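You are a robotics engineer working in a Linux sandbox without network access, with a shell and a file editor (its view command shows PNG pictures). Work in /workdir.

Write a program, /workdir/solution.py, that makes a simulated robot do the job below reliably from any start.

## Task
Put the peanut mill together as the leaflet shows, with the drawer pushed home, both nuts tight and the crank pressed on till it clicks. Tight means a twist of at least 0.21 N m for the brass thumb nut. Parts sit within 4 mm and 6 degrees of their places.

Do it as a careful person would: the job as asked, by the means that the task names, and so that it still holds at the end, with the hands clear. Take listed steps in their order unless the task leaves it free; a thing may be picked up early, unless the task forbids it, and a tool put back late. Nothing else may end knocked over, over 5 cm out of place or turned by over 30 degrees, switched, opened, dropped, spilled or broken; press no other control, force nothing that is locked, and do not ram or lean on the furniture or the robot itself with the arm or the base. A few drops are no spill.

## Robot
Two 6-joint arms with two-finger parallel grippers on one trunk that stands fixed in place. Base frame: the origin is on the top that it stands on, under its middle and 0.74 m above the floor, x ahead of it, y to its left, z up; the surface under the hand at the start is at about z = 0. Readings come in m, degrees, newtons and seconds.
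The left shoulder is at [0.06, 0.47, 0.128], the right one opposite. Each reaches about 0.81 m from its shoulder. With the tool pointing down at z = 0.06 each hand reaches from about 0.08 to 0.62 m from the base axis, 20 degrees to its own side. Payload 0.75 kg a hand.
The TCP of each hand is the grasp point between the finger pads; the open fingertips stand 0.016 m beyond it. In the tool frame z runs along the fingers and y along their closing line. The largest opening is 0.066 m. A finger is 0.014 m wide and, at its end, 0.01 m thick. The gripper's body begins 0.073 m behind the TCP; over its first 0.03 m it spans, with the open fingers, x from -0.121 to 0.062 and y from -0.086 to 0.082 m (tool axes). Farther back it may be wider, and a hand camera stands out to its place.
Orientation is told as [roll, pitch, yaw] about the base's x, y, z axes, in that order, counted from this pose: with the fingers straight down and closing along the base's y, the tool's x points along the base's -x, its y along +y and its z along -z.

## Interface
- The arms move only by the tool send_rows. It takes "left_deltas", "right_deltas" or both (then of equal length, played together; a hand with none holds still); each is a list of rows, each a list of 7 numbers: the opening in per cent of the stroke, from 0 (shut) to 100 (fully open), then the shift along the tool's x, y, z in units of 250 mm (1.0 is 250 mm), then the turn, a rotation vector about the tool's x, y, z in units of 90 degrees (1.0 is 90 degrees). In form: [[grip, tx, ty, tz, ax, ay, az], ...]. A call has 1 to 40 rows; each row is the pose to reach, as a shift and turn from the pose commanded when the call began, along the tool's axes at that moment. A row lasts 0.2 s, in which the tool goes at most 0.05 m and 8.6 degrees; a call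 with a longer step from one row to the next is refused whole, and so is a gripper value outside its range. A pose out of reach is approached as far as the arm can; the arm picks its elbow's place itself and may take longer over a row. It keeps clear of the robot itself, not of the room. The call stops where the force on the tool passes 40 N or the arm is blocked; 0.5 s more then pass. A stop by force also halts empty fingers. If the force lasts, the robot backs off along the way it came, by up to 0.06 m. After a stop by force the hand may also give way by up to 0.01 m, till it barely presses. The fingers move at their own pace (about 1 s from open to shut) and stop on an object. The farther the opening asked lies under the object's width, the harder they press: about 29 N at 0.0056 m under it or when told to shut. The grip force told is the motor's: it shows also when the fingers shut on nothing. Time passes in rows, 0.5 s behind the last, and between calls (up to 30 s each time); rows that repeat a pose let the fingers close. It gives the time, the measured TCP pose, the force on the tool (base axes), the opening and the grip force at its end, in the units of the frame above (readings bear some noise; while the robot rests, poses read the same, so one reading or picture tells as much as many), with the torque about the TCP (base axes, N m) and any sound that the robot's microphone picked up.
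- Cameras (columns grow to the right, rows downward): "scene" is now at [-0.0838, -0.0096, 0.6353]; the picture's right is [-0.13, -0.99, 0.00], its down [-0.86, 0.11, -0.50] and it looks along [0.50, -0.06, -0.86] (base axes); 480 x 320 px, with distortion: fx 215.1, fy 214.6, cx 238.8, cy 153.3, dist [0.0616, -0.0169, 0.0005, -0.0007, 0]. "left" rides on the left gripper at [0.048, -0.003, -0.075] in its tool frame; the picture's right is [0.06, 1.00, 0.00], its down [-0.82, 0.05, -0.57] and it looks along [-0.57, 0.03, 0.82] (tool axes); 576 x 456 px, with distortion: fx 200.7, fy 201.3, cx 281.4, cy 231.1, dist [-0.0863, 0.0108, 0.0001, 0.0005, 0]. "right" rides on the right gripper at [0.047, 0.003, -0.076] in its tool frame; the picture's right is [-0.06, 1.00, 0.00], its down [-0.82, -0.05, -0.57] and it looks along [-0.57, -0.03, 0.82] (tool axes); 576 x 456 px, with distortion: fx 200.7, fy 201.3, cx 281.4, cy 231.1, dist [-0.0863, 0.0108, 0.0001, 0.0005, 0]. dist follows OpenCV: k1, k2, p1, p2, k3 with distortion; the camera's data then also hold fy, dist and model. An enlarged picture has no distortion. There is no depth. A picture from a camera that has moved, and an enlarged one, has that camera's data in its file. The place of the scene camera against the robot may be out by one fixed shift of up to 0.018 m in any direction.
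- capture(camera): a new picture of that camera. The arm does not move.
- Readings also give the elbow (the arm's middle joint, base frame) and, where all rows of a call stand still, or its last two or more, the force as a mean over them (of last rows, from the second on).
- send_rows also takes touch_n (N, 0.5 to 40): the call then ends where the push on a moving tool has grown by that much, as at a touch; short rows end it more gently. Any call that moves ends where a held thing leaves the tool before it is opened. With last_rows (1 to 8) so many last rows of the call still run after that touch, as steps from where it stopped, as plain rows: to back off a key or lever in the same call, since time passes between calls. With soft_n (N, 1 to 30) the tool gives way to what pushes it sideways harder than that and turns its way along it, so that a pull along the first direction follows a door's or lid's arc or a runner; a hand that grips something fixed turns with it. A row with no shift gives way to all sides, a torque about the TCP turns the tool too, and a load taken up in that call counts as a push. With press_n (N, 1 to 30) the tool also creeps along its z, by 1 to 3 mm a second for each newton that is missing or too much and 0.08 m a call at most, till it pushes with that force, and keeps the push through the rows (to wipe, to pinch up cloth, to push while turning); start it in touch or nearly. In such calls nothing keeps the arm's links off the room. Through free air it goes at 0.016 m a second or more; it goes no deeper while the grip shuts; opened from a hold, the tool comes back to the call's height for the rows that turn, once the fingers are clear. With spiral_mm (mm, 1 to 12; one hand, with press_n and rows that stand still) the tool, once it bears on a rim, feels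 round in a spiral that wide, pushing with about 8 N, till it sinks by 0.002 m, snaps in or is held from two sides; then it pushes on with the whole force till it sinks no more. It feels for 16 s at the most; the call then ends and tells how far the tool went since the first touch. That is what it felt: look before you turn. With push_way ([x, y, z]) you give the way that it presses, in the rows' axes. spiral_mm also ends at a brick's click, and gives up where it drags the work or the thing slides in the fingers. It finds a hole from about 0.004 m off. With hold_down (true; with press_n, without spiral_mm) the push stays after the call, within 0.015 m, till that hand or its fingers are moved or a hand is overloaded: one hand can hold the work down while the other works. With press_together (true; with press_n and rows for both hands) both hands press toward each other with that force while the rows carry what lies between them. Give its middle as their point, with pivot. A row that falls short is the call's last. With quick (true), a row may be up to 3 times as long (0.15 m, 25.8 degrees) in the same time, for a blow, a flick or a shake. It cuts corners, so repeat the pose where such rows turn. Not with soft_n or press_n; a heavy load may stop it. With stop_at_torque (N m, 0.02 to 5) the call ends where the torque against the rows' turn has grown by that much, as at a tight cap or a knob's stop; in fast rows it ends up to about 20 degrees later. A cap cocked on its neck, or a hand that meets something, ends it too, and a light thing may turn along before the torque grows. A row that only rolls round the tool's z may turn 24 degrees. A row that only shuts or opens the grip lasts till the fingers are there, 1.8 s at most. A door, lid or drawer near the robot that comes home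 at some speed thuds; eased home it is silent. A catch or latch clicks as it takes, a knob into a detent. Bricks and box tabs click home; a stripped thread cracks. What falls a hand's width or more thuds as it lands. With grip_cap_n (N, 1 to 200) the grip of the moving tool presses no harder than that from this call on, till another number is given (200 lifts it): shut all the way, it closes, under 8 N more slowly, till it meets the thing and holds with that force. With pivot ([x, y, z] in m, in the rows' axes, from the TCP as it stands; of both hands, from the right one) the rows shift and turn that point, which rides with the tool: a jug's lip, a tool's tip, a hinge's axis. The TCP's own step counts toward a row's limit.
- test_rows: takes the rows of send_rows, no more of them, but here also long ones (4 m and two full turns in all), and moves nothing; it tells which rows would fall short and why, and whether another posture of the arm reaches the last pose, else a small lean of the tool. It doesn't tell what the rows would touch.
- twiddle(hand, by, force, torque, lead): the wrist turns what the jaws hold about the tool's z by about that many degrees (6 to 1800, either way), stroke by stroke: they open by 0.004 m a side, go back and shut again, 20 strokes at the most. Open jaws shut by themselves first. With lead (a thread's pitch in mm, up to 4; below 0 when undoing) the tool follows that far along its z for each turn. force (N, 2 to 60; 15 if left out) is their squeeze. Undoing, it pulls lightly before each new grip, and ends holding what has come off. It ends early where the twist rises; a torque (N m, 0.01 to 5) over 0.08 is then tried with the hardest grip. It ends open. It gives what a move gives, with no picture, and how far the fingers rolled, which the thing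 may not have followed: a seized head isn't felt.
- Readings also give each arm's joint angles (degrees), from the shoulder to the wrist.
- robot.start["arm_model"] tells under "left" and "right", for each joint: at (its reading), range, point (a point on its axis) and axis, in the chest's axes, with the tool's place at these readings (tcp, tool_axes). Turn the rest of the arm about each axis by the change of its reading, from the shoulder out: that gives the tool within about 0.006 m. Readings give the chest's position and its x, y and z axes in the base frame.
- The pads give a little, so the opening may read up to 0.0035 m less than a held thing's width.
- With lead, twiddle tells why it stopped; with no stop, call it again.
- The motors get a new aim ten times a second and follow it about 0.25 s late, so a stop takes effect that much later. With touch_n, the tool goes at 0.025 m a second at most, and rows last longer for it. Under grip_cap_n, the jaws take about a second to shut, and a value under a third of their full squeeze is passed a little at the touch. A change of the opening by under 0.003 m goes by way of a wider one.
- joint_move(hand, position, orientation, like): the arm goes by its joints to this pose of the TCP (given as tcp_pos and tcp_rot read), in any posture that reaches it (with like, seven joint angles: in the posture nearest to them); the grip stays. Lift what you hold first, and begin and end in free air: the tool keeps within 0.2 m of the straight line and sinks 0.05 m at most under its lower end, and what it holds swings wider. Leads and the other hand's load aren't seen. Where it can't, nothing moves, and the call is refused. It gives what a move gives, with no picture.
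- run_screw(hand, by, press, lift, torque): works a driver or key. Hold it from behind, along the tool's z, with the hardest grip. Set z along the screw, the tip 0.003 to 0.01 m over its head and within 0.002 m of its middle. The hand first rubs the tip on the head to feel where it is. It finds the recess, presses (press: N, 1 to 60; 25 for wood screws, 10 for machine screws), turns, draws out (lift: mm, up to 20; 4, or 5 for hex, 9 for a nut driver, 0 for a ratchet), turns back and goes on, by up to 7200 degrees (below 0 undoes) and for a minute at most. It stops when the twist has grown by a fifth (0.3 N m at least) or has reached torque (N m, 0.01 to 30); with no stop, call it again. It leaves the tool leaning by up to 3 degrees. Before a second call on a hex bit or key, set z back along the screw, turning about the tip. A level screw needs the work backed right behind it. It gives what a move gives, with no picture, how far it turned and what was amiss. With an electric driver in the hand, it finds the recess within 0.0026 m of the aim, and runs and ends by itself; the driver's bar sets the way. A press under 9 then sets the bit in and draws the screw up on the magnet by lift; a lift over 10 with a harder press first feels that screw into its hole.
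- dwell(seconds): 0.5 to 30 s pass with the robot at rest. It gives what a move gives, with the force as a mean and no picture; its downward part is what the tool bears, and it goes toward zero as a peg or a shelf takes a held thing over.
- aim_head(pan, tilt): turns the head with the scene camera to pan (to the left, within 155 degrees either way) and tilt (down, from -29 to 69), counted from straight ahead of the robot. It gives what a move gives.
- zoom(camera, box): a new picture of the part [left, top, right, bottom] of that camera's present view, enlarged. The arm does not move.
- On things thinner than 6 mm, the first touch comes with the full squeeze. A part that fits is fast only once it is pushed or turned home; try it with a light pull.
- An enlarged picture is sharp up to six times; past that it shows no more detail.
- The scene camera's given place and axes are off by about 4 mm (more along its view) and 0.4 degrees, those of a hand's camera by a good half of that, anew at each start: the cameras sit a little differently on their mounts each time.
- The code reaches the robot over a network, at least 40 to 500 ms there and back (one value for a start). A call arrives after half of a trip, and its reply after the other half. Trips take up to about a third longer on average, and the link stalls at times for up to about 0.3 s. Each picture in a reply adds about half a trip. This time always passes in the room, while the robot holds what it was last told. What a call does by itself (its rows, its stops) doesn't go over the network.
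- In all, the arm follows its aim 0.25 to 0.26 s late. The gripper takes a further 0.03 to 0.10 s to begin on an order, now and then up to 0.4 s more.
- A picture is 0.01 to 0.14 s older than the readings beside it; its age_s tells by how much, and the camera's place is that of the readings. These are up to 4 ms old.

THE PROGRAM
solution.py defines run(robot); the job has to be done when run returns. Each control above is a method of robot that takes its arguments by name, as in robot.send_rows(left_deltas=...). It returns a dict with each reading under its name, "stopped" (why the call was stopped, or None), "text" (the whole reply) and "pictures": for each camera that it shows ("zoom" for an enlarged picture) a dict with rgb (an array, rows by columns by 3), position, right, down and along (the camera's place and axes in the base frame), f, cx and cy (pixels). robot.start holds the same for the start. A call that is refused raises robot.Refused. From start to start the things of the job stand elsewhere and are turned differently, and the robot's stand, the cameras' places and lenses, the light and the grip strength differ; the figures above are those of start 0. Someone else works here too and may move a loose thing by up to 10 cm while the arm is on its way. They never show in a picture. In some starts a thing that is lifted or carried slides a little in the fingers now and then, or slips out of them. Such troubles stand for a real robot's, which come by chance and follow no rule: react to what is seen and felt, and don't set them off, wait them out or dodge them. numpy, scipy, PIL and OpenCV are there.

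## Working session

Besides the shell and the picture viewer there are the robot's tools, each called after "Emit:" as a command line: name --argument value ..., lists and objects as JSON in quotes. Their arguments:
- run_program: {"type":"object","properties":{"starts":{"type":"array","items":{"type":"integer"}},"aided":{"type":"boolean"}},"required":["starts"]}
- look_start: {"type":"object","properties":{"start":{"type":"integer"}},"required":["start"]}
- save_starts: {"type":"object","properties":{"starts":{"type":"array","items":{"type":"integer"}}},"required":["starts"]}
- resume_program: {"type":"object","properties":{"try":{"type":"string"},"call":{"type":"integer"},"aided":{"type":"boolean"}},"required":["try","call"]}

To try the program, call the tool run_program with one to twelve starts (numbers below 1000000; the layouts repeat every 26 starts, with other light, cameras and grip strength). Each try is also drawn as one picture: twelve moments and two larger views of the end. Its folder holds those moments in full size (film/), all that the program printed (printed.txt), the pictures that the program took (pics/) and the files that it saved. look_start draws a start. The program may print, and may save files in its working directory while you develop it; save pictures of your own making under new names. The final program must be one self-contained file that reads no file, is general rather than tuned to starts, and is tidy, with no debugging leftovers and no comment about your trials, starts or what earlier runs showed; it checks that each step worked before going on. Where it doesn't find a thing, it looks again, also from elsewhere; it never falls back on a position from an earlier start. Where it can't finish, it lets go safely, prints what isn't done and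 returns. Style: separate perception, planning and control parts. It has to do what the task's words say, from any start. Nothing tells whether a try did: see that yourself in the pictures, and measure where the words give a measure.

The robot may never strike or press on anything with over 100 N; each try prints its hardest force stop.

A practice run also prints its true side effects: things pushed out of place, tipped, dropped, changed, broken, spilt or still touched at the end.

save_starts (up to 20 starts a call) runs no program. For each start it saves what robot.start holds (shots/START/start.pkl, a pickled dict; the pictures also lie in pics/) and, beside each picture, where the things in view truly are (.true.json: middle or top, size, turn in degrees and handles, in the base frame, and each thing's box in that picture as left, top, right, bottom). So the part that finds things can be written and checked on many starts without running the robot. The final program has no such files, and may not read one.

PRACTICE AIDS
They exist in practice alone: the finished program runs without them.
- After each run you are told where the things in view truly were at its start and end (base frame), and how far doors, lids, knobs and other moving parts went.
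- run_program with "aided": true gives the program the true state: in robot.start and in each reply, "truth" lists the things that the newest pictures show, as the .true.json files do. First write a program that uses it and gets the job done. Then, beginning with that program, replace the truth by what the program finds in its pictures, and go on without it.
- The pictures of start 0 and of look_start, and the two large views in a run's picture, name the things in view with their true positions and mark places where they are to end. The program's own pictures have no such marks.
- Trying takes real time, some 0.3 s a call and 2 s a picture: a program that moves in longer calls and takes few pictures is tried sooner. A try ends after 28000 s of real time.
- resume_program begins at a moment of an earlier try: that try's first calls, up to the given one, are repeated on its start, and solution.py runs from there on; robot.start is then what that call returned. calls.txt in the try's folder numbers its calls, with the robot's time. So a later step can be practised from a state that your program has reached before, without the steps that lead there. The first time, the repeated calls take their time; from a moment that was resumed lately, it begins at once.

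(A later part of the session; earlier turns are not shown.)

```bash
cd /workdir && cat dev/job.py
```

```text
# ----------------------------------------------------------------------------
# The job
# ----------------------------------------------------------------------------
TRIES = 7
STROKE, FREE_STROKES, MOST_STROKES = 64.0, 34, 70
THREAD_START, DESCENT, TIGHT = 108 * MM, 1.25 * MM * STROKE / 360, 0.22
SEEN_FROM_ABOVE = ("drawer", "hopper", "cover", "crank")
REST = {"left": Pose((0.30, 0.40, 0.24), tool_axes(-15)), "right": Pose((0.30, -0.36, 0.24), tool_axes(25))}
OVERVIEW = {"left": Pose((0.20, 0.22, 0.25), tool_axes(-50)), "right": Pose((0.20, -0.22, 0.25), tool_axes(50))}


class Job:
    def __init__(self, robot):
        self.link = Link(robot)
        self.belief = self.link.belief
        self.sight = Sight(self.link)
        self.planner = Planner(self.sight)
        self.arms = {hand: Arm(self.link, hand) for hand in HANDS}
        self.grasp, self.taken_from = None, None
        self.calibrated, self.done = set(), []

    # Looking ----------------------------------------------------------------
    def survey(self, needed):
        """Find the mill and the loose parts from above. For what is needed, look again and through the hands."""
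        loose = [name for name in SEARCH_ORDER if name not in self.done and not self.is_held(name)]
        missing = self.sight.take_stock("scene", loose)
        if missing:
            for hand in HANDS:
                self.rest(hand)
            missing = self.sight.take_stock("scene", missing)
        for hand in HANDS:
            if {"body", needed} & set(missing) and self.load(hand) is None:
                self.travel(hand, OVERVIEW[hand])
                missing = self.sight.take_stock(hand, missing, [hand])
                self.rest(hand)
        for name in {"body", needed} & set(missing):
            raise Trouble(f"the {name} is not to be seen")

    def calibrate(self, hand):
        """Show the mill and the fingers to the hand's camera."""
        mill = self.belief.pose("body")
        azimuth = bearing(self.link.chains[hand].shoulder, mill.p)
        back = about(EZ, azimuth) @ vec(-0.06, 0, 0.19)
        self.travel(hand, Pose(mill.p + back, tool_axes(azimuth, 5)))
        tips = self.belief.pose(hand)([(0, y, z) for y in (-0.045, 0.045) for z in (0, 0.02)])
        view = self.sight.picture(hand, np.r_[self.sight.thing("body").cloud(0.05), tips], 15 * MM)
        if not (self.sight.measure(view, hand) and self.sight.measure(view, "body", NUDGED)):
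            raise Trouble("the mill is not where it was")

    def look_at(self, hand, name, slack=NUDGED):
        view = self.sight.picture(hand, self.sight.thing(name).cloud(0.02), 14 * MM)
        if not self.sight.measure(view, name, slack):
            raise Trouble(f"the {name} is not where it was")

    def look_at_work(self, hand, name):
        """Measure the held part against the mill, from the hand and, where it shows, from above."""
        seat, seen = SEATS[name], set()
        target = seat.place.p * vec(1, 1, 0)
        around = self.belief.pose("body")([target + vec(x, y, 73) * MM for x in (-50, 50) for y in (-50, 50)])
        points = np.r_[self.sight.thing(name).cloud(0.02), around]
        for camera in (hand, "scene") if name in SEEN_FROM_ABOVE else (hand,):
            if camera == "scene":
                points = np.r_[points, self.sight.thing("body").cloud(0.05)]
            view = self.sight.picture(camera, points, 8 * MM)
            for part, slack in (("body", NUDGED), *((guide, ROCKED) for guide in seat.guides), (name, SLIPPED)):
                if self.sight.measure(view, part, slack):
                    seen.add(part)
        if name not in seen or len(seen) < 2:
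            raise Trouble(f"the mill or the {name} is not to be seen")

    def check_seated(self, hand, name):
        """Look whether the part sits in its place; in case of doubt look from above as well."""
        seat = self.belief.pose("body") * SEATS[name].place
        self.belief.put(name, Pose(seat.p, self.belief.pose("body").R @ self.squared(name)), spread(1.2, 1.5, 2), "body")
        for camera in (hand, "scene"):
            view = self.sight.picture(camera, self.sight.thing(name).cloud(0.02), 30 * MM if camera == hand else 0.07)
            self.sight.measure(view, "body")
            if self.sight.measure(view, name, SLIPPED) and self.is_seated(name):
                return
            self.rest(hand)
        raise Trouble(f"the {name} does not sit in its place")

    # What is known ----------------------------------------------------------
    def load(self, hand):
        return next((name for name in SEATS if self.belief.parent.get(name) == hand), None)

    def is_held(self, name):
        return self.belief.parent.get(name) in HANDS

    def holding(self, hand, name):
        """The tool's pose in the frame of the part that it holds."""
        return self.belief.pose(name).inv() * self.belief.pose(hand)

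    def in_mill(self, name):
        return self.belief.pose("body").inv() * self.belief.pose(name)

    def level(self, name):
        return level_of(name, self.in_mill(name))

    def squared(self, name):
        """The nearest turn in the mill's frame at which the part fits its place."""
        yaw, period = self.in_mill(name).yaw, SHAPES[name].period
        return about(EZ, yaw - wrap(yaw, period) if period else yaw)

    def is_seated(self, name):
        miss = self.in_mill(name).minus(Pose(SEATS[name].place.p, self.squared(name)))
        return np.linalg.norm(miss[:3]) < 3.4 * MM and np.linalg.norm(miss[3:]) < np.radians(5)

    def has_entered(self, name):
        """Whether the part has been let go somewhere along its way in."""
        return (not self.is_held(name) and off_line(name, self.in_mill(name)) < 6 * MM
                and self.level(name) < SEATS[name].entries[-1] + 1 * MM)

    # Moving -----------------------------------------------------------------
    def travel(self, hand, goal):
        self.arms[hand].follow(self.planner.route(hand, goal, self.load(hand)))
        self.arms[hand].glide(goal, speed=0.07)

    def at_rest(self, hand):
        return np.linalg.norm(self.arms[hand].pose.p - REST[hand].p) < 0.05

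    def rest(self, hand):
        if not self.at_rest(hand):
            self.travel(hand, REST[hand])

    def use(self, hand):
        """Get the other hand out of the way, and this one ready for work."""
        self.rest(HANDS[hand == "left"])
        if hand not in self.calibrated:
            self.calibrate(hand)
            self.calibrated.add(hand)

    def reach(self, hand, name, grasp):
        """Put the open fingers around a part."""
        arm = self.arms[hand]
        self.grasp, arm.opening = grasp, grasp.opening
        self.travel(hand, backed_off(self.belief.pose(name) * grasp.tool, grasp.standoff))
        self.look_at(hand, name)
        arm.settle(backed_off(self.belief.pose(name) * grasp.tool, 0.6 * grasp.standoff), 3 * MM)
        self.look_at(hand, name)
        arm.settle(self.belief.pose(name) * grasp.tool, speed=0.03)

    def is_gripping(self, hand):
        return abs(self.arms[hand].gap - self.grasp.width) < 2.6 * MM

    def grip(self, hand, name, later_cost=lambda grasp: 0.0):
        self.reach(hand, name, self.planner.best_grasp(hand, name, self.belief.pose(name), later_cost)[1])
        self.arms[hand].set_opening(0.0)
        if not self.is_gripping(hand):
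            raise Trouble(f"the {name} is not in the fingers")
        if self.belief.parent[name] is None:
            self.taken_from = self.belief.pose(name)
        self.belief.put(name, self.belief.pose(name), spread(1.5, 2, 2), hand)

    def pick(self, hand, name, later_cost=lambda grasp: 0.0):
        """Take a part and lift it clear, unless the hand has it already."""
        if self.load(hand) != name:
            self.grip(hand, name, later_cost)
            self.arms[hand].glide(self.arms[hand].pose.shifted(30 * MM * EZ))

    def release(self, hand, name, onto=None):
        arm, grasp = self.arms[hand], self.grasp
        self.belief.put(name, self.belief.pose(name), spread(1.5, 1.5, 2), onto)
        arm.set_opening(min(grasp.opening, grasp.width + 16 * MM))
        arm.glide(backed_off(arm.pose, grasp.standoff), speed=0.05)

    def put_down(self, hand, name, spot, azimuth=None):
        arm = self.arms[hand]

        def tool(lift):
            return tool_for(spot.shifted(lift * EZ), self.holding(hand, name), azimuth)

        self.travel(hand, tool(14 * MM))
        self.look_at(hand, name, SLIPPED)
        for lift in vec(2, -2, -5, -8) * MM:
            arm.glide(tool(lift), speed=0.015, touching=True)
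            if arm.pose.p[2] - tool(lift).p[2] > 1.5 * MM and lift < 0:
                break
        self.release(hand, name)

    def able_hand(self, name, liked):
        """The hand that holds the part or reaches it; the liked one if both do."""
        if self.is_held(name):
            return self.belief.parent[name]
        return min(HANDS, key=lambda hand: self.planner.best_grasp(hand, name, self.belief.pose(name))[0]
                   - AWKWARD * (hand == liked))

    def hand_over(self, name, taker):
        """Get a hand ready to take a part. If it lies too far off, the other hand puts it down within reach."""
        giver = self.able_hand(name, taker)
        if giver != taker:
            self.use(giver)
            spot, azimuth = self.planner.meeting_place(name, giver, taker, self.sight.survey("scene", SHARED_AREA))
            self.pick(giver, name)
            self.put_down(giver, name, spot, azimuth)
        self.use(taker)

    # Fitting ----------------------------------------------------------------
    def aiming(self, hand, name, azimuth):
        """A function for the tool's pose that has the held part upright over its seat, at a given level."""
        seat = SEATS[name]

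        def tool(level, aside=(0, 0)):
            middle = self.in_mill("spindle")(EZ * 0.11) if "spindle" in seat.guides else seat.place.p
            place = self.belief.pose("body") * Pose(np.r_[middle[:2] + aside, level])
            return tool_for(place, self.holding(hand, name), azimuth)

        return tool

    def bring(self, hand, name, azimuth=None):
        """Take a part and hold it over its seat. Returns the function that aims it."""
        seat, mill = SEATS[name], self.belief.pose("body")
        if azimuth is None and not SHAPES[name].period:
            azimuth = bearing(self.arms[hand].chain.shoulder, mill(seat.place.p))
        self.pick(hand, name, lambda grasp: 0.0 if azimuth is not None else sum(self.planner.strain(
            hand, (mill * seat.place).shifted(EZ * lift) * grasp.tool) for lift in (0, 0.23 - seat.place.p[2])))
        tool = self.aiming(hand, name, azimuth)
        self.travel(hand, tool(seat.hover))
        self.look_at_work(hand, name)
        return tool

    def line_up(self, hand, name, tool, entry):
        """Bring the held part to just above the level at which it has to find its way."""
        arm = self.arms[hand]
        if self.level(name) > entry + 30 * MM:
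            arm.glide(tool(entry + 20 * MM), speed=0.05)
        arm.glide(tool(min(self.level(name), entry + 16 * MM)), tool(entry + 5 * MM), speed=0.03)
        self.look_at_work(hand, name)

    def feed(self, hand, name, tool, goal, enough=3.5 * MM):
        """Feed the held part in to that level. Where it catches, look again and feel around for the way."""
        arm = self.arms[hand]
        for radius in vec(0, 1.3, 2.0, 2.0, 2.8, 0) * MM:
            if radius:
                level = self.level(name) - 3 * MM
                circle = [radius * vec(np.cos(a), np.sin(a)) for a in np.linspace(0, 2 * np.pi, 9)]
                arm.glide(*[tool(level, aside) for aside in ((0, 0), *circle, (0, 0))], speed=0.01, touching=True)
            while self.level(name) > goal + enough:
                aim = max(goal, self.level(name) - 12 * MM)
                arm.glide(tool(self.level(name) - 1 * MM), tool(aim), speed=0.02, touching=True)
                if aim == goal or self.level(name) > aim + 3.5 * MM:
                    break
            self.look_at_work(hand, name)
            if self.level(name) < goal + enough:
                return
        way_out = np.linspace(self.level(name), SEATS[name].hover, 6)
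        arm.glide(*[tool(level) for level in way_out], speed=0.03, touching=True)
        raise Trouble(f"the {name} does not find its way")

    # The steps --------------------------------------------------------------
    def fit_drawer(self, name, hand="left"):
        self.use(hand)
        if not self.has_entered(name):
            self.insert_drawer(hand, name)
        self.push_drawer_home(hand, name)
        self.check_seated(hand, name)

    def insert_drawer(self, hand, name):
        arm, hover = self.arms[hand], SEATS[name].hover
        self.pick(hand, name, lambda grasp: self.planner.drawer_pitch(hand, grasp.tool)[0])
        pitch = self.planner.drawer_pitch(hand, self.holding(hand, name))[1]

        def tool(level, aside=(0, 0)):
            return self.belief.pose("body") * drawer_entry(level, pitch).shifted((0, *aside)) * self.holding(hand, name)

        self.travel(hand, tool(hover, (0, 20 * MM)))
        self.look_at_work(hand, name)
        arm.settle(tool(hover))
        self.look_at_work(hand, name)
        arm.settle(tool(4 * MM))
        self.feed(hand, name, tool, -12 * MM)
        self.feed(hand, name, tool, -50 * MM)
        arm.glide(tool(self.level(name), (0, -3.5 * MM)), speed=0.015, touching=True)
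        self.release(hand, name, "body")

    def push_drawer_home(self, hand, name):
        """Push against the knob with the fingers shut."""
        arm, mill = self.arms[hand], self.belief.pose("body")
        out = SEATS[name].place.p[0] - self.in_mill(name).p[0]
        obstacles = self.planner.obstacles(hand, name)

        def behind_knob(azimuth, distance):
            return mill * pinching((BEHIND_KNOB - distance / MM, 0, 38), tool_axes(azimuth))

        azimuth = min(range(-45, 46, 15), key=lambda a: abs(a) / 60 + self.planner.cost(
            hand, [behind_knob(a, out + 10 * MM), behind_knob(a, 0)], 0.0, obstacles))
        self.look_at(hand, name, SLIPPED)
        out, arm.opening = SEATS[name].place.p[0] - self.in_mill(name).p[0], 0.0
        self.travel(hand, behind_knob(azimuth, out + 12 * MM))
        arm.settle(behind_knob(azimuth, out + 8 * MM), 2 * MM)
        for distance in (out / 2, 4 * MM, -12 * MM):
            arm.glide(behind_knob(azimuth, distance), speed=0.015, touching=True)
        self.belief.put(name, mill * SEATS[name].place, SLIPPED, "body")
        arm.glide(behind_knob(azimuth, 15 * MM))
        arm.opening = FULL_GAP
        arm.glide(behind_knob(azimuth, 15 * MM).shifted(60 * MM * EZ), speed=0.08)

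    def stack(self, name):
        """Take a part and lower it onto the mill."""
        hand = self.able_hand(name, "right")
        self.use(hand)
        seat, tool = SEATS[name], self.bring(hand, name)
        for entry in seat.entries:
            if self.level(name) > entry + 7 * MM:
                self.line_up(hand, name, tool, entry)
            if entry > seat.place.p[2] + 10 * MM:
                self.feed(hand, name, tool, entry - 6 * MM)
        self.feed(hand, name, tool, seat.place.p[2] - 1.5 * MM)
        self.release(hand, name, "body")
        self.check_seated(hand, name)

    def fit_nut(self, name):
        side = np.sign(SEATS[name].place.p[1])
        hand, inward = "left" if side > 0 else "right", self.belief.pose("body").yaw - 90 * side
        if self.has_entered(name):
            self.use(hand)
            self.reach(hand, name, nut_grasp(inward - self.belief.pose(name).yaw))
        else:
            self.hand_over(name, hand)
            tool = self.bring(hand, name, inward + STROKE / 2)
            self.line_up(hand, name, tool, SEATS[name].entries[0])
            self.feed(hand, name, tool, THREAD_START - 2.5 * MM, enough=3.6 * MM)
        self.screw(hand, name, side)
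        self.release(hand, name, "body")
        self.check_seated(hand, name)

    def screw(self, hand, name, side):
        """Run the nut down in strokes that keep the fingers off the hopper, and prove that it is tight."""
        arm, seat = self.arms[hand], SEATS[name].place
        loose, light = self.grasp.width + 7 * MM, self.grasp.width - 3 * MM

        def tool(strokes):
            height = max(seat.p[2], THREAD_START - strokes * DESCENT)
            return self.belief.pose("body") * Pose(np.r_[seat.p[:2], height]) * nut_grasp(-90 * side).tool

        def back(azimuth=STROKE / 2):
            return -wrap(bearing(tool(0).R[:, 0], (0, 0)) + azimuth - bearing(arm.pose.R[:, 0], (0, 0))), loose

        made = 1 if self.load(hand) else max(1, round((THREAD_START - self.level(name)) / DESCENT))
        if self.load(hand):
            arm.roll(tool(0).shifted(-1.5 * MM * EZ), (STROKE, 0.0))
        self.belief.put(name, self.belief.pose("body") * seat.shifted(4 * MM * EZ), spread((0.5, 0.5, 4), 1, 2), "body")
        for strokes in range(min(made, FREE_STROKES - 3), FREE_STROKES, 3):
            arm.roll(tool(strokes + 1), back(), *[(STROKE, light), (-STROKE, loose)] * 3)
        proofs = 0
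        for _ in range(FREE_STROKES, MOST_STROKES):
            proofs = proofs + 1 if arm.twist_until(TIGHT, STROKE) else 0
            if not self.is_gripping(hand):
                raise Trouble(f"the {name} has left its stud")
            arm.roll(tool(FREE_STROKES), back(STROKE / 2 if proofs < 2 else 0))
            if proofs == 2:
                return
        raise Trouble(f"the {name} does not get tight")

    def fit_crank(self, name, hand="right"):
        self.use(hand)
        if not self.link.has_clicked:
            self.press_crank(hand, name)
        self.check_seated(hand, name)

    def press_crank(self, hand, name):
        arm, seat = self.arms[hand], SEATS[name]
        tool = self.bring(hand, name)
        self.line_up(hand, name, tool, seat.entries[0])
        self.feed(hand, name, tool, seat.entries[0] - 6 * MM)
        for beyond in vec(-2, 2, 5, 8, 12, 16) * MM:
            if not self.link.has_clicked:
                arm.glide(tool(seat.place.p[2] - beyond), speed=0.015, touching=True)
        arm.glide(tool(self.level(name) + 0.5 * MM), speed=0.015, touching=True)
        if not self.link.has_clicked:
            raise Trouble("the crank does not click")
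        self.release(hand, name, "body")

    # The whole job ----------------------------------------------------------
    def recover(self, name):
        """Get the empty hands clear after a step has failed, and find out where things are."""
        for hand, arm in self.arms.items():
            if self.load(hand) and not self.is_gripping(hand):
                self.belief.put(name, self.belief.pose("body") * fallen(name, self.in_mill(name)), SLIPPED, "body")
            if self.load(hand):
                self.look_at(hand, name, 9 * SLIPPED)
            elif not self.at_rest(hand):
                arm.set_opening(max(arm.opening, min(arm.gap + 12 * MM, FULL_GAP)))
                if arm.pose.p[2] < 0.22:
                    arm.glide(backed_off(arm.pose, 30 * MM))
                self.rest(hand)
        if self.belief.knows(name) and not self.is_held(name) and off_line(name, self.in_mill(name)) > 12 * MM:
            self.belief.forget(name)
        self.survey(name)

    def attempt(self, step, name):
        for attempt in range(TRIES):
            try:
                if attempt:
                    self.recover(name)
                elif not self.belief.knows(name):
                    self.survey(name)
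                return step(name)
            except Trouble:
                if attempt == TRIES - 1:
                    raise

    def clear_away(self):
        """Put back what a hand still holds, and get the hands clear."""
        for hand, arm in self.arms.items():
            for _ in range(2):
                with suppress(Trouble):
                    if self.load(hand) and self.is_gripping(hand):
                        self.put_down(hand, self.load(hand), self.taken_from)
            with suppress(Trouble):
                if arm.squeeze > 3:
                    arm.set_opening(min(arm.gap + 12 * MM, FULL_GAP))
                self.rest(hand)

    def assemble(self):
        steps = {"drawer": self.fit_drawer, "ring": self.stack, "spindle": self.stack, "hopper": self.stack,
                 "near nut": self.fit_nut, "far nut": self.fit_nut, "cover": self.stack, "crank": self.fit_crank}
        try:
            for name, step in steps.items():
                self.attempt(step, name)
                self.done.append(name)
                self.link.sounds = ""
            print("The mill is put together.")
        except Trouble as trouble:
            print(f"Stopped, because {trouble}. Not fitted:", ", ".join(name for name in steps if name not in self.done))
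        finally:
            self.clear_away()


def run(robot):
    Job(robot).assemble()
```

```bash
cd /workdir/dev && cat head.py geo.py mat.py solids.py shapes.py
```

```text
"""Put the peanut mill together as its leaflet shows.

Perception fits the outlines of the parts to the pictures and keeps one Kalman filter over the parts,
the cameras and the arms' errors. Planning picks grasps and paths that are in reach and clear of
everything else. Control moves the soft joints with their friction allowed for. The job checks every
step by sight or feel and repeats it where it has not worked.
"""
from contextlib import suppress
from dataclasses import dataclass
from functools import cached_property

import cv2
import numpy as np
from scipy.spatial import ConvexHull
from scipy.spatial.transform import Rotation

HANDS = ("left", "right")


class Trouble(Exception):
    """A step did not work."""
# ----------------------------------------------------------------------------
# Geometry
# ----------------------------------------------------------------------------
MM = 0.001
EX, EY, EZ = np.eye(3)
TOOL_DOWN = np.diag([-1.0, 1.0, -1.0])


def vec(*values):
    return np.array(values, float)


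def unit(v):
    return v / (np.linalg.norm(v, axis=-1, keepdims=True) + 1e-12)


def rot(rotvec):
    return Rotation.from_rotvec(np.array(rotvec, float)).as_matrix()


def rotvec_of(matrix):
    return Rotation.from_matrix(matrix).as_rotvec()


def about(axis, degrees):
    return rot(np.asarray(axis, float) * np.radians(degrees))


def rot_between(a, b):
    """The smallest rotation that takes direction a to direction b."""
    axis = np.cross(a, b)
    return rot(unit(axis) * np.arctan2(np.linalg.norm(axis), a @ b))


def wrap(degrees, period=360.0):
    return (degrees + period / 2) % period - period / 2


class Pose:
    """A rigid frame: rotation matrix R and origin p."""

    def __init__(self, p=(0, 0, 0), R=None):
        self.p = np.array(p, float)
        self.R = np.eye(3) if R is None else np.array(R, float)

    def __mul__(self, other):
        return Pose(self.p + self.R @ other.p, self.R @ other.R)

    def __call__(self, points):
        return np.asarray(points, float) @ self.R.T + self.p

    def inv(self):
        return Pose(-self.R.T @ self.p, self.R.T)

    def shifted(self, offset):
        return Pose(self.p + offset, self.R)

    def nudged(self, step):
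        """Shift by step[:3] and turn about the own origin by step[3:], both in the outer axes."""
        return Pose(self.p + step[:3], rot(step[3:]) @ self.R)

    def minus(self, other):
        """The step by which `other` has to be nudged to become this pose."""
        return np.r_[self.p - other.p, rotvec_of(self.R @ other.R.T)]

    @property
    def yaw(self):
        return np.degrees(np.arctan2(self.R[1, 0], self.R[0, 0]))

    @property
    def lean(self):
        return np.degrees(np.arccos(np.clip(self.R[2, 2], -1, 1)))


def upright(p, yaw=0.0):
    return Pose(p, about(EZ, yaw))
# ----------------------------------------------------------------------------
# Perception: materials
# ----------------------------------------------------------------------------
TONE_FLOOR = 18.0
UNKNOWN, FINGER, GROUND, IRON, WALNUT, BEECH, BRASS, RED, STEEL, CHROME = range(10)

# The ground is a tray or the table. Shiny and unknown materials have no colour of their own.
COLOURS = {GROUND: [(185, 180, 160), (160, 120, 75)], IRON: [(55, 55, 56)], WALNUT: [(140, 85, 48)],
           BEECH: [(150, 110, 70)], BRASS: [(170, 130, 35)], RED: [(175, 50, 42)], STEEL: [(150, 150, 146)]}


def contrast_table():
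    """For each pair of materials the direction in which the tone changes between them, or zeros."""
    table = np.zeros((10, 10, 3))
    tones = {material: np.log(np.array(colours) + TONE_FLOOR) for material, colours in COLOURS.items()}
    for a in tones:
        for b in tones:
            changes = tones[a] - tones[b]
            if IRON not in (a, b):
                changes -= changes.mean(1, keepdims=True)
            way = unit(unit(changes).sum(0))
            if np.all(changes @ way > 0.25):
                table[a, b] = way
    return table


CONTRAST = contrast_table()


def colour_masks(tones):
    """Where a picture of the table (logarithms of red, green, blue) has the colour of each material.

    The table's wood, which is the warmest of the large areas, tells the colour cast and the brightness.
    """
    warm, yellow, light = tones[..., 0] - tones[..., 1], tones[..., 1] - tones[..., 2], tones.mean(-1)
    low, high = np.percentile(warm + yellow, (60, 90))
    bare = (warm + yellow >= low) & (warm + yellow <= high)
    warm, yellow = warm + 0.23 - np.median(warm[bare]), yellow + 0.345 - np.median(yellow[bare])
    grey = (np.abs(warm - 0.03) < 0.12) & (np.abs(yellow - 0.07) < 0.14)
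    wood = (warm > 0.13) & (warm < 0.5) & (yellow > 0.18) & (yellow < 0.58)
    table, tray = np.median(light[bare]), np.percentile(light, 92)
    masks = np.ones((10, *light.shape), np.float32)
    masks[IRON] = grey & (light < table - 0.12)
    masks[STEEL] = grey & (light > table - 0.3) & ((light < tray - 0.1) | (yellow < 0.08))
    masks[CHROME] = 0.4 * ((warm < 0.45) & (yellow < 0.5) & (light > table - 0.4) & (light < tray - 0.08)) * (1 + 1.5 * grey)
    masks[WALNUT] = masks[BEECH] = wood
    masks[BRASS] = (yellow > 0.5) & (warm < 0.5)
    masks[RED] = (warm > 0.55) & (yellow < 0.3)
    return masks
# ----------------------------------------------------------------------------
# Perception: solids that can be ray-cast and outlined
# ----------------------------------------------------------------------------
class Block:
    """A convex solid given by its corners (mm)."""

    def __init__(self, corners, material, lines=()):
        self.corners = np.array(corners, float) * MM
        self.material = material
        self.lines = [(self.corners[a], self.corners[b]) for a, b in lines]
        self.planes = np.unique(np.round(ConvexHull(self.corners).equations, 7), axis=0)

    def hit(self, origin, rays):
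        """Distance along each ray to the surface (inf for a miss), and the face that is met."""
        slope = rays @ self.planes[:, :3].T
        height = self.planes[:, :3] @ origin + self.planes[:, 3]
        t = -height / np.where(np.abs(slope) < 1e-12, 1e-12, slope)
        entries = np.where(slope < 0, t, -np.inf)
        enter, leave = entries.max(1), np.where(slope >= 0, t, np.inf).min(1)
        return np.where((enter < leave) & (enter > 0), enter, np.inf), entries.argmax(1)

    def outline(self, eye, count):
        """Points on the edges, with their tangents."""
        for a, b in self.lines:
            n = count(np.linalg.norm(b - a))
            yield a + np.outer((np.arange(n) + 0.5) / n, b - a), np.tile(unit(b - a), (n, 1))

    def cloud(self, spacing):
        """Points on the faces of the solid's bounding box."""
        low, high = self.corners.min(0), self.corners.max(0)
        ticks = [np.linspace(a, b, int((b - a) / spacing) + 2) for a, b in zip(low, high)]
        grid = np.stack(np.meshgrid(*ticks), -1).reshape(-1, 3)
        return grid[np.any((grid == low) | (grid == high), 1)]

    def distance(self, points):
        """A lower bound of each point's distance from the solid, negative inside it."""
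        return (points @ self.planes[:, :3].T + self.planes[:, 3]).max(1)


def box(x, y, z, material, tracked=True):
    corners = [(a, b, c) for a in x for b in y for c in z]
    lines = [(i, i | bit) for i in range(8) for bit in (1, 2, 4) if not i & bit]
    return Block(corners, material, lines if tracked else ())


class Lathe:
    """A solid of revolution given by a profile of (radius, height) pairs (mm)."""

    def __init__(self, profile, material, at=(0, 0, 0), axes=None, rims=None, sides=None):
        self.profile = np.array(profile, float) * MM
        self.material = material
        self.frame = Pose(vec(*at) * MM, axes)
        self.rims = range(len(profile)) if rims is None else rims
        self.sides = range(len(profile) - 1) if sides is None else sides

    def hit(self, origin, rays):
        o, d = self.frame.inv()(origin), rays @ self.frame.R
        best, face = np.full(len(d), np.inf), np.zeros(len(d), int)
        dz = np.where(np.abs(d[:, 2]) < 1e-9, 1e-9, d[:, 2])
        flat, inward, offset = d[:, 0] ** 2 + d[:, 1] ** 2, d[:, :2] @ o[:2], o[:2] @ o[:2]
        for k, ((r0, z0), (r1, z1)) in enumerate(zip(self.profile[:-1], self.profile[1:])):
            if abs(z1 - z0) < 1e-7:
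                t = (z0 - o[2]) / dz
                r2 = offset + 2 * t * inward + t * t * flat
                roots = [(t, (r2 >= min(r0, r1) ** 2) & (r2 <= max(r0, r1) ** 2))]
            else:
                slope = (r1 - r0) / (z1 - z0)
                r_eye = r0 + slope * (o[2] - z0)
                a = flat - (slope * dz) ** 2 + 1e-14
                b = inward - r_eye * slope * dz
                disc = b * b - a * (offset - r_eye ** 2)
                roots = []
                for sign in (-1, 1):
                    t = (-b + sign * np.sqrt(np.abs(disc))) / a
                    z = o[2] + t * dz
                    roots.append((t, (disc >= 0) & (z >= min(z0, z1)) & (z <= max(z0, z1))))
            for t, valid in roots:
                nearer = valid & (t > 0) & (t < best)
                best[nearer], face[nearer] = t[nearer], k
        return best, face

    def outline(self, eye, count):
        for r, z in self.profile[list(self.rims)]:
            if r > 1e-4:
                n = count(2 * np.pi * r)
                angle = (np.arange(n) + 0.5) * 2 * np.pi / n
                c, s = np.cos(angle), np.sin(angle)
                yield self.frame(np.c_[r * c, r * s, np.full(n, z)]), np.c_[-s, c, 0 * s] @ self.frame.R.T
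        e = self.frame.inv()(eye)
        for k in self.sides:
            (r0, z0), (r1, z1) = self.profile[k:k + 2]
            if abs(z1 - z0) < 1.5 * MM:
                continue
            cosine = (r0 + (r1 - r0) / (z1 - z0) * (e[2] - z0)) / (np.hypot(*e[:2]) + 1e-9)
            if abs(cosine) < 0.98:
                for sign in (-1, 1):
                    angle = np.arctan2(e[1], e[0]) + sign * np.arccos(cosine)
                    out = vec(np.cos(angle), np.sin(angle), 0)
                    a, b = self.frame(out * r0 + EZ * z0), self.frame(out * r1 + EZ * z1)
                    n = count(np.linalg.norm(b - a))
                    yield a + np.outer((np.arange(n) + 0.5) / n, b - a), np.tile(unit(b - a), (n, 1))

    def cloud(self, spacing):
        circles = []
        for a, b in zip(self.profile[:-1], self.profile[1:]):
            for r, z in np.linspace(a, b, int(np.linalg.norm(b - a) / spacing) + 2):
                angle = np.linspace(0, 2 * np.pi, int(2 * np.pi * r / spacing) + 4, endpoint=False)
                circles.append(np.c_[r * np.cos(angle), r * np.sin(angle), np.full(len(angle), z)])
        return self.frame(np.concatenate(circles))


class Thing:
    """Solids at a pose."""

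    def __init__(self, solids, pose):
        self.solids, self.pose = solids, pose

    def at(self, pose):
        return Thing(self.solids, pose)

    def cloud(self, spacing):
        return self.pose(np.concatenate([solid.cloud(spacing) for solid in self.solids]))


def cast(eye, rays, things):
    """For each ray the distance to the first surface, that surface's number and its material."""
    depth, surface = np.full(len(rays), np.inf), np.full(len(rays), -1)
    material = np.full(len(rays), GROUND)
    number = 0
    for thing in things:
        origin, local = thing.pose.inv()(eye), rays @ thing.pose.R
        for solid in thing.solids:
            t, face = solid.hit(origin, local)
            nearer = t < depth
            depth[nearer], surface[nearer] = t[nearer], number + face[nearer]
            material[nearer] = solid.material
            number += 100
    return depth, surface, material
# ----------------------------------------------------------------------------
# Perception: the shapes of the mill's parts (mm)
# ----------------------------------------------------------------------------
# The mill's frame lies on the table under the centre pin; the drawer goes in along +x.
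STUD_Y = 82.0
BODY = [box((-89.4, 69.2), (-109.4, 109.4), (2, 13.3), IRON),
        box((-55, 56.9), (-98, 98), (60.8, 73.8), WALNUT),
        Lathe([(34, 74.2), (34, 81.1), (28.8, 81.1), (28.8, 74.2)], IRON),
        Lathe([(4, 74), (4, 123), (2, 125.2), (0, 125.2)], CHROME, rims=(1,), sides=(0,))]
for side in (-1, 1):
    BODY += [box((-54.1, 54.3), (side * 42, side * 96), (13.3, 60.8), WALNUT),
             Lathe([(9.85, 74.2), (9.85, 96), (0, 96)], IRON, (0, side * STUD_Y, 0)),
             Lathe([(4, 96), (4, 108), (3, 110), (0, 110)], CHROME, (0, side * STUD_Y, 0), rims=(1, 2), sides=(0,))]

# A part's frame lies in the middle of its underside; the drawer's lies at the back of its front board.
ALONG_MINUS_X = np.array([[0, 0, -1], [0, 1, 0], [1, 0, 0]])
DRAWER = [box((-7.6, 0), (-47, 47), (0, 45), BEECH),
          box((0, 97), (36.6, 40), (0, 39.7), BEECH), box((0, 97), (-40, -36.6), (0, 39.7), BEECH),
          box((93.6, 97), (-40, 40), (0, 39.7), BEECH), box((0, 97), (-39, 39), (0, 3), BEECH, tracked=False),
          box((0, 3.4), (-39, 39), (0, 39.7), BEECH, tracked=False),
          Lathe([(4.7, 0), (4.7, 10.7), (9.6, 14.5), (9.6, 23), (8.1, 24.5), (0, 24.5)], BRASS, (-7.6, 0, 26.2),
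                ALONG_MINUS_X, rims=(2, 3))]
RING = [Lathe([(28, 0), (28, 22), (19.4, 22), (19.4, 0), (28, 0)], IRON, rims=(0, 1, 2), sides=(0,))]
SPINDLE = [Lathe([(0, 0), (17.3, 0), (17.3, 4), (9, 26), (9, 102), (6, 102), (6, 116.5), (4.5, 118), (0, 118)],
                 CHROME, rims=(1, 4, 6), sides=(2, 3, 5))]
HOPPER = [box((-28, 28), (-95, 95), (0, 4), STEEL),
          Lathe([(23.1, 4), (45, 44.8), (45, 54.8), (42, 54.8), (42, 44.8), (20.2, 4.1), (0, 4.1)], STEEL,
                rims=(2, 3, 5), sides=(0, 1))]
HOPPER += [Lathe([(4.9, 4), (4.9, 4.1), (0, 4.1)], UNKNOWN, (0, side * 82, 0), rims=(1,), sides=())
           for side in (-1, 1)]
COVER = [Lathe([(10, 0), (41, 0), (41, 6), (47, 6), (47, 10), (15, 10), (15, 26), (10, 26), (10, 0)], RED,
               rims=(3, 4, 5, 6, 7), sides=(3, 5))]
NUT = [Lathe([(4.5, 0), (9, 0), (9, 6.3), (13.6, 6.3), (13.6, 18), (4.5, 18), (4.5, 0)], BRASS,
             rims=(3, 4, 5), sides=(3,))]
CRANK = [Lathe([(0, 0), (12.9, 0), (12.9, 19.3), (11.9, 20.3), (0, 20.3)], IRON, rims=(1, 2), sides=(1,)),
         box((-7.4, 7.4), (-77.5, 0), (13.8, 19.5), IRON),
         Lathe([(5.7, 19.5), (7.3, 28.8), (13, 42), (12.7, 49), (10, 53), (0, 54)], WALNUT, (0, -70.2, 0),
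               rims=(2, 3, 4), sides=(0, 1, 2))]


@dataclass
class Shape:
    """A part's solids and what a search needs: a round mark on it, and the turn after which it looks the same."""
    solids: list
    mark: list
    mark_at: np.ndarray
    period: int
    stands_at: float = 4 * MM


COLLAR_MARK = [BODY[2], box((-50, 50), (-50, 50), (60.8, 73.8), WALNUT, tracked=False)]
KNOB_MARK = [Lathe([(0, 18), (8, 18), (9.5, 23), (9.5, 29), (8, 34), (0, 35)], BRASS, rims=(2, 3), sides=())]
SHAPES = {"body": Shape(BODY, COLLAR_MARK, vec(0, 0, 0), 360, 0.0),
          "drawer": Shape(DRAWER, KNOB_MARK, vec(-26 * MM, 0, 0), 360),
          "ring": Shape(RING, RING, vec(0, 0, 0), 0),
          "spindle": Shape(SPINDLE, SPINDLE, vec(0, 0, 0), 0),
          "hopper": Shape(HOPPER, HOPPER[1:2], vec(0, 0, 0), 180),
          "near nut": Shape(NUT, NUT, vec(0, 0, 0), 0),
          "far nut": Shape(NUT, NUT, vec(0, 0, 0), 0),
          "cover": Shape(COVER, COVER, vec(0, 0, 0), 0),
          "crank": Shape(CRANK, CRANK[:1], vec(0, 0, 0), 360)}


def fingertips(gap):
    """The outlines of a hand's fingers as its own camera sees them, in the tool's frame."""
    corners = [(-1.75, 0.3, 16.8), (7.9, 0.3, 16.8), (-1.75, 3.6, 16.8), (7.9, 3.6, 16.8),
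               (-11.1, 2.3, -15), (14.8, 2.3, -15), (-11.1, 15.5, -15), (14.8, 15.5, -15)]
    return [Block([(x, side * (gap / MM / 2 + y), z) for x, y, z in corners], IRON, [(0, 1), (0, 4), (3, 7)])
            for side in (-1, 1)]


def gripper(gap):
    """The room that a hand takes up, in the tool's frame; the two fingers come first."""
    slices = [((-3, 9), (-0.3, 4.6), 17.5), ((-13, 16.5), (1.3, 17), -15), ((-28, 28), (4, 30), -48),
              ((-21, 21), (6, 30), -70)]
    fingers = [Block([(x, side * (gap / MM / 2 + y), z) for xs, ys, z in slices for x in xs for y in ys], FINGER)
               for side in (-1, 1)]
    return fingers + HAND_BODY


HAND_BODY = [box((-21, 21), (-86, 86), (-100, -70), FINGER), box((21, 58), (-22, 22), (-105, -66), FINGER),
             box((-45, -21), (-25, 25), (-130, -80), FINGER), box((-121, -45), (-28, 28), (-135, -86), FINGER),
             box((-35, 35), (-35, 35), (-220, -100), FINGER)]

# The robot's fixed parts: the camera's pole at the origin and the foot of an arm under its shoulder.
POLE = [Lathe([(48, 0), (48, 43), (44, 45), (44, 57), (32, 60), (32, 102), (20, 104), (20, 300)], FINGER)]
ARM_FOOT = [Lathe([(115, 0), (115, 15), (70, 20), (70, 85), (55, 90), (55, 170)], FINGER)]
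```

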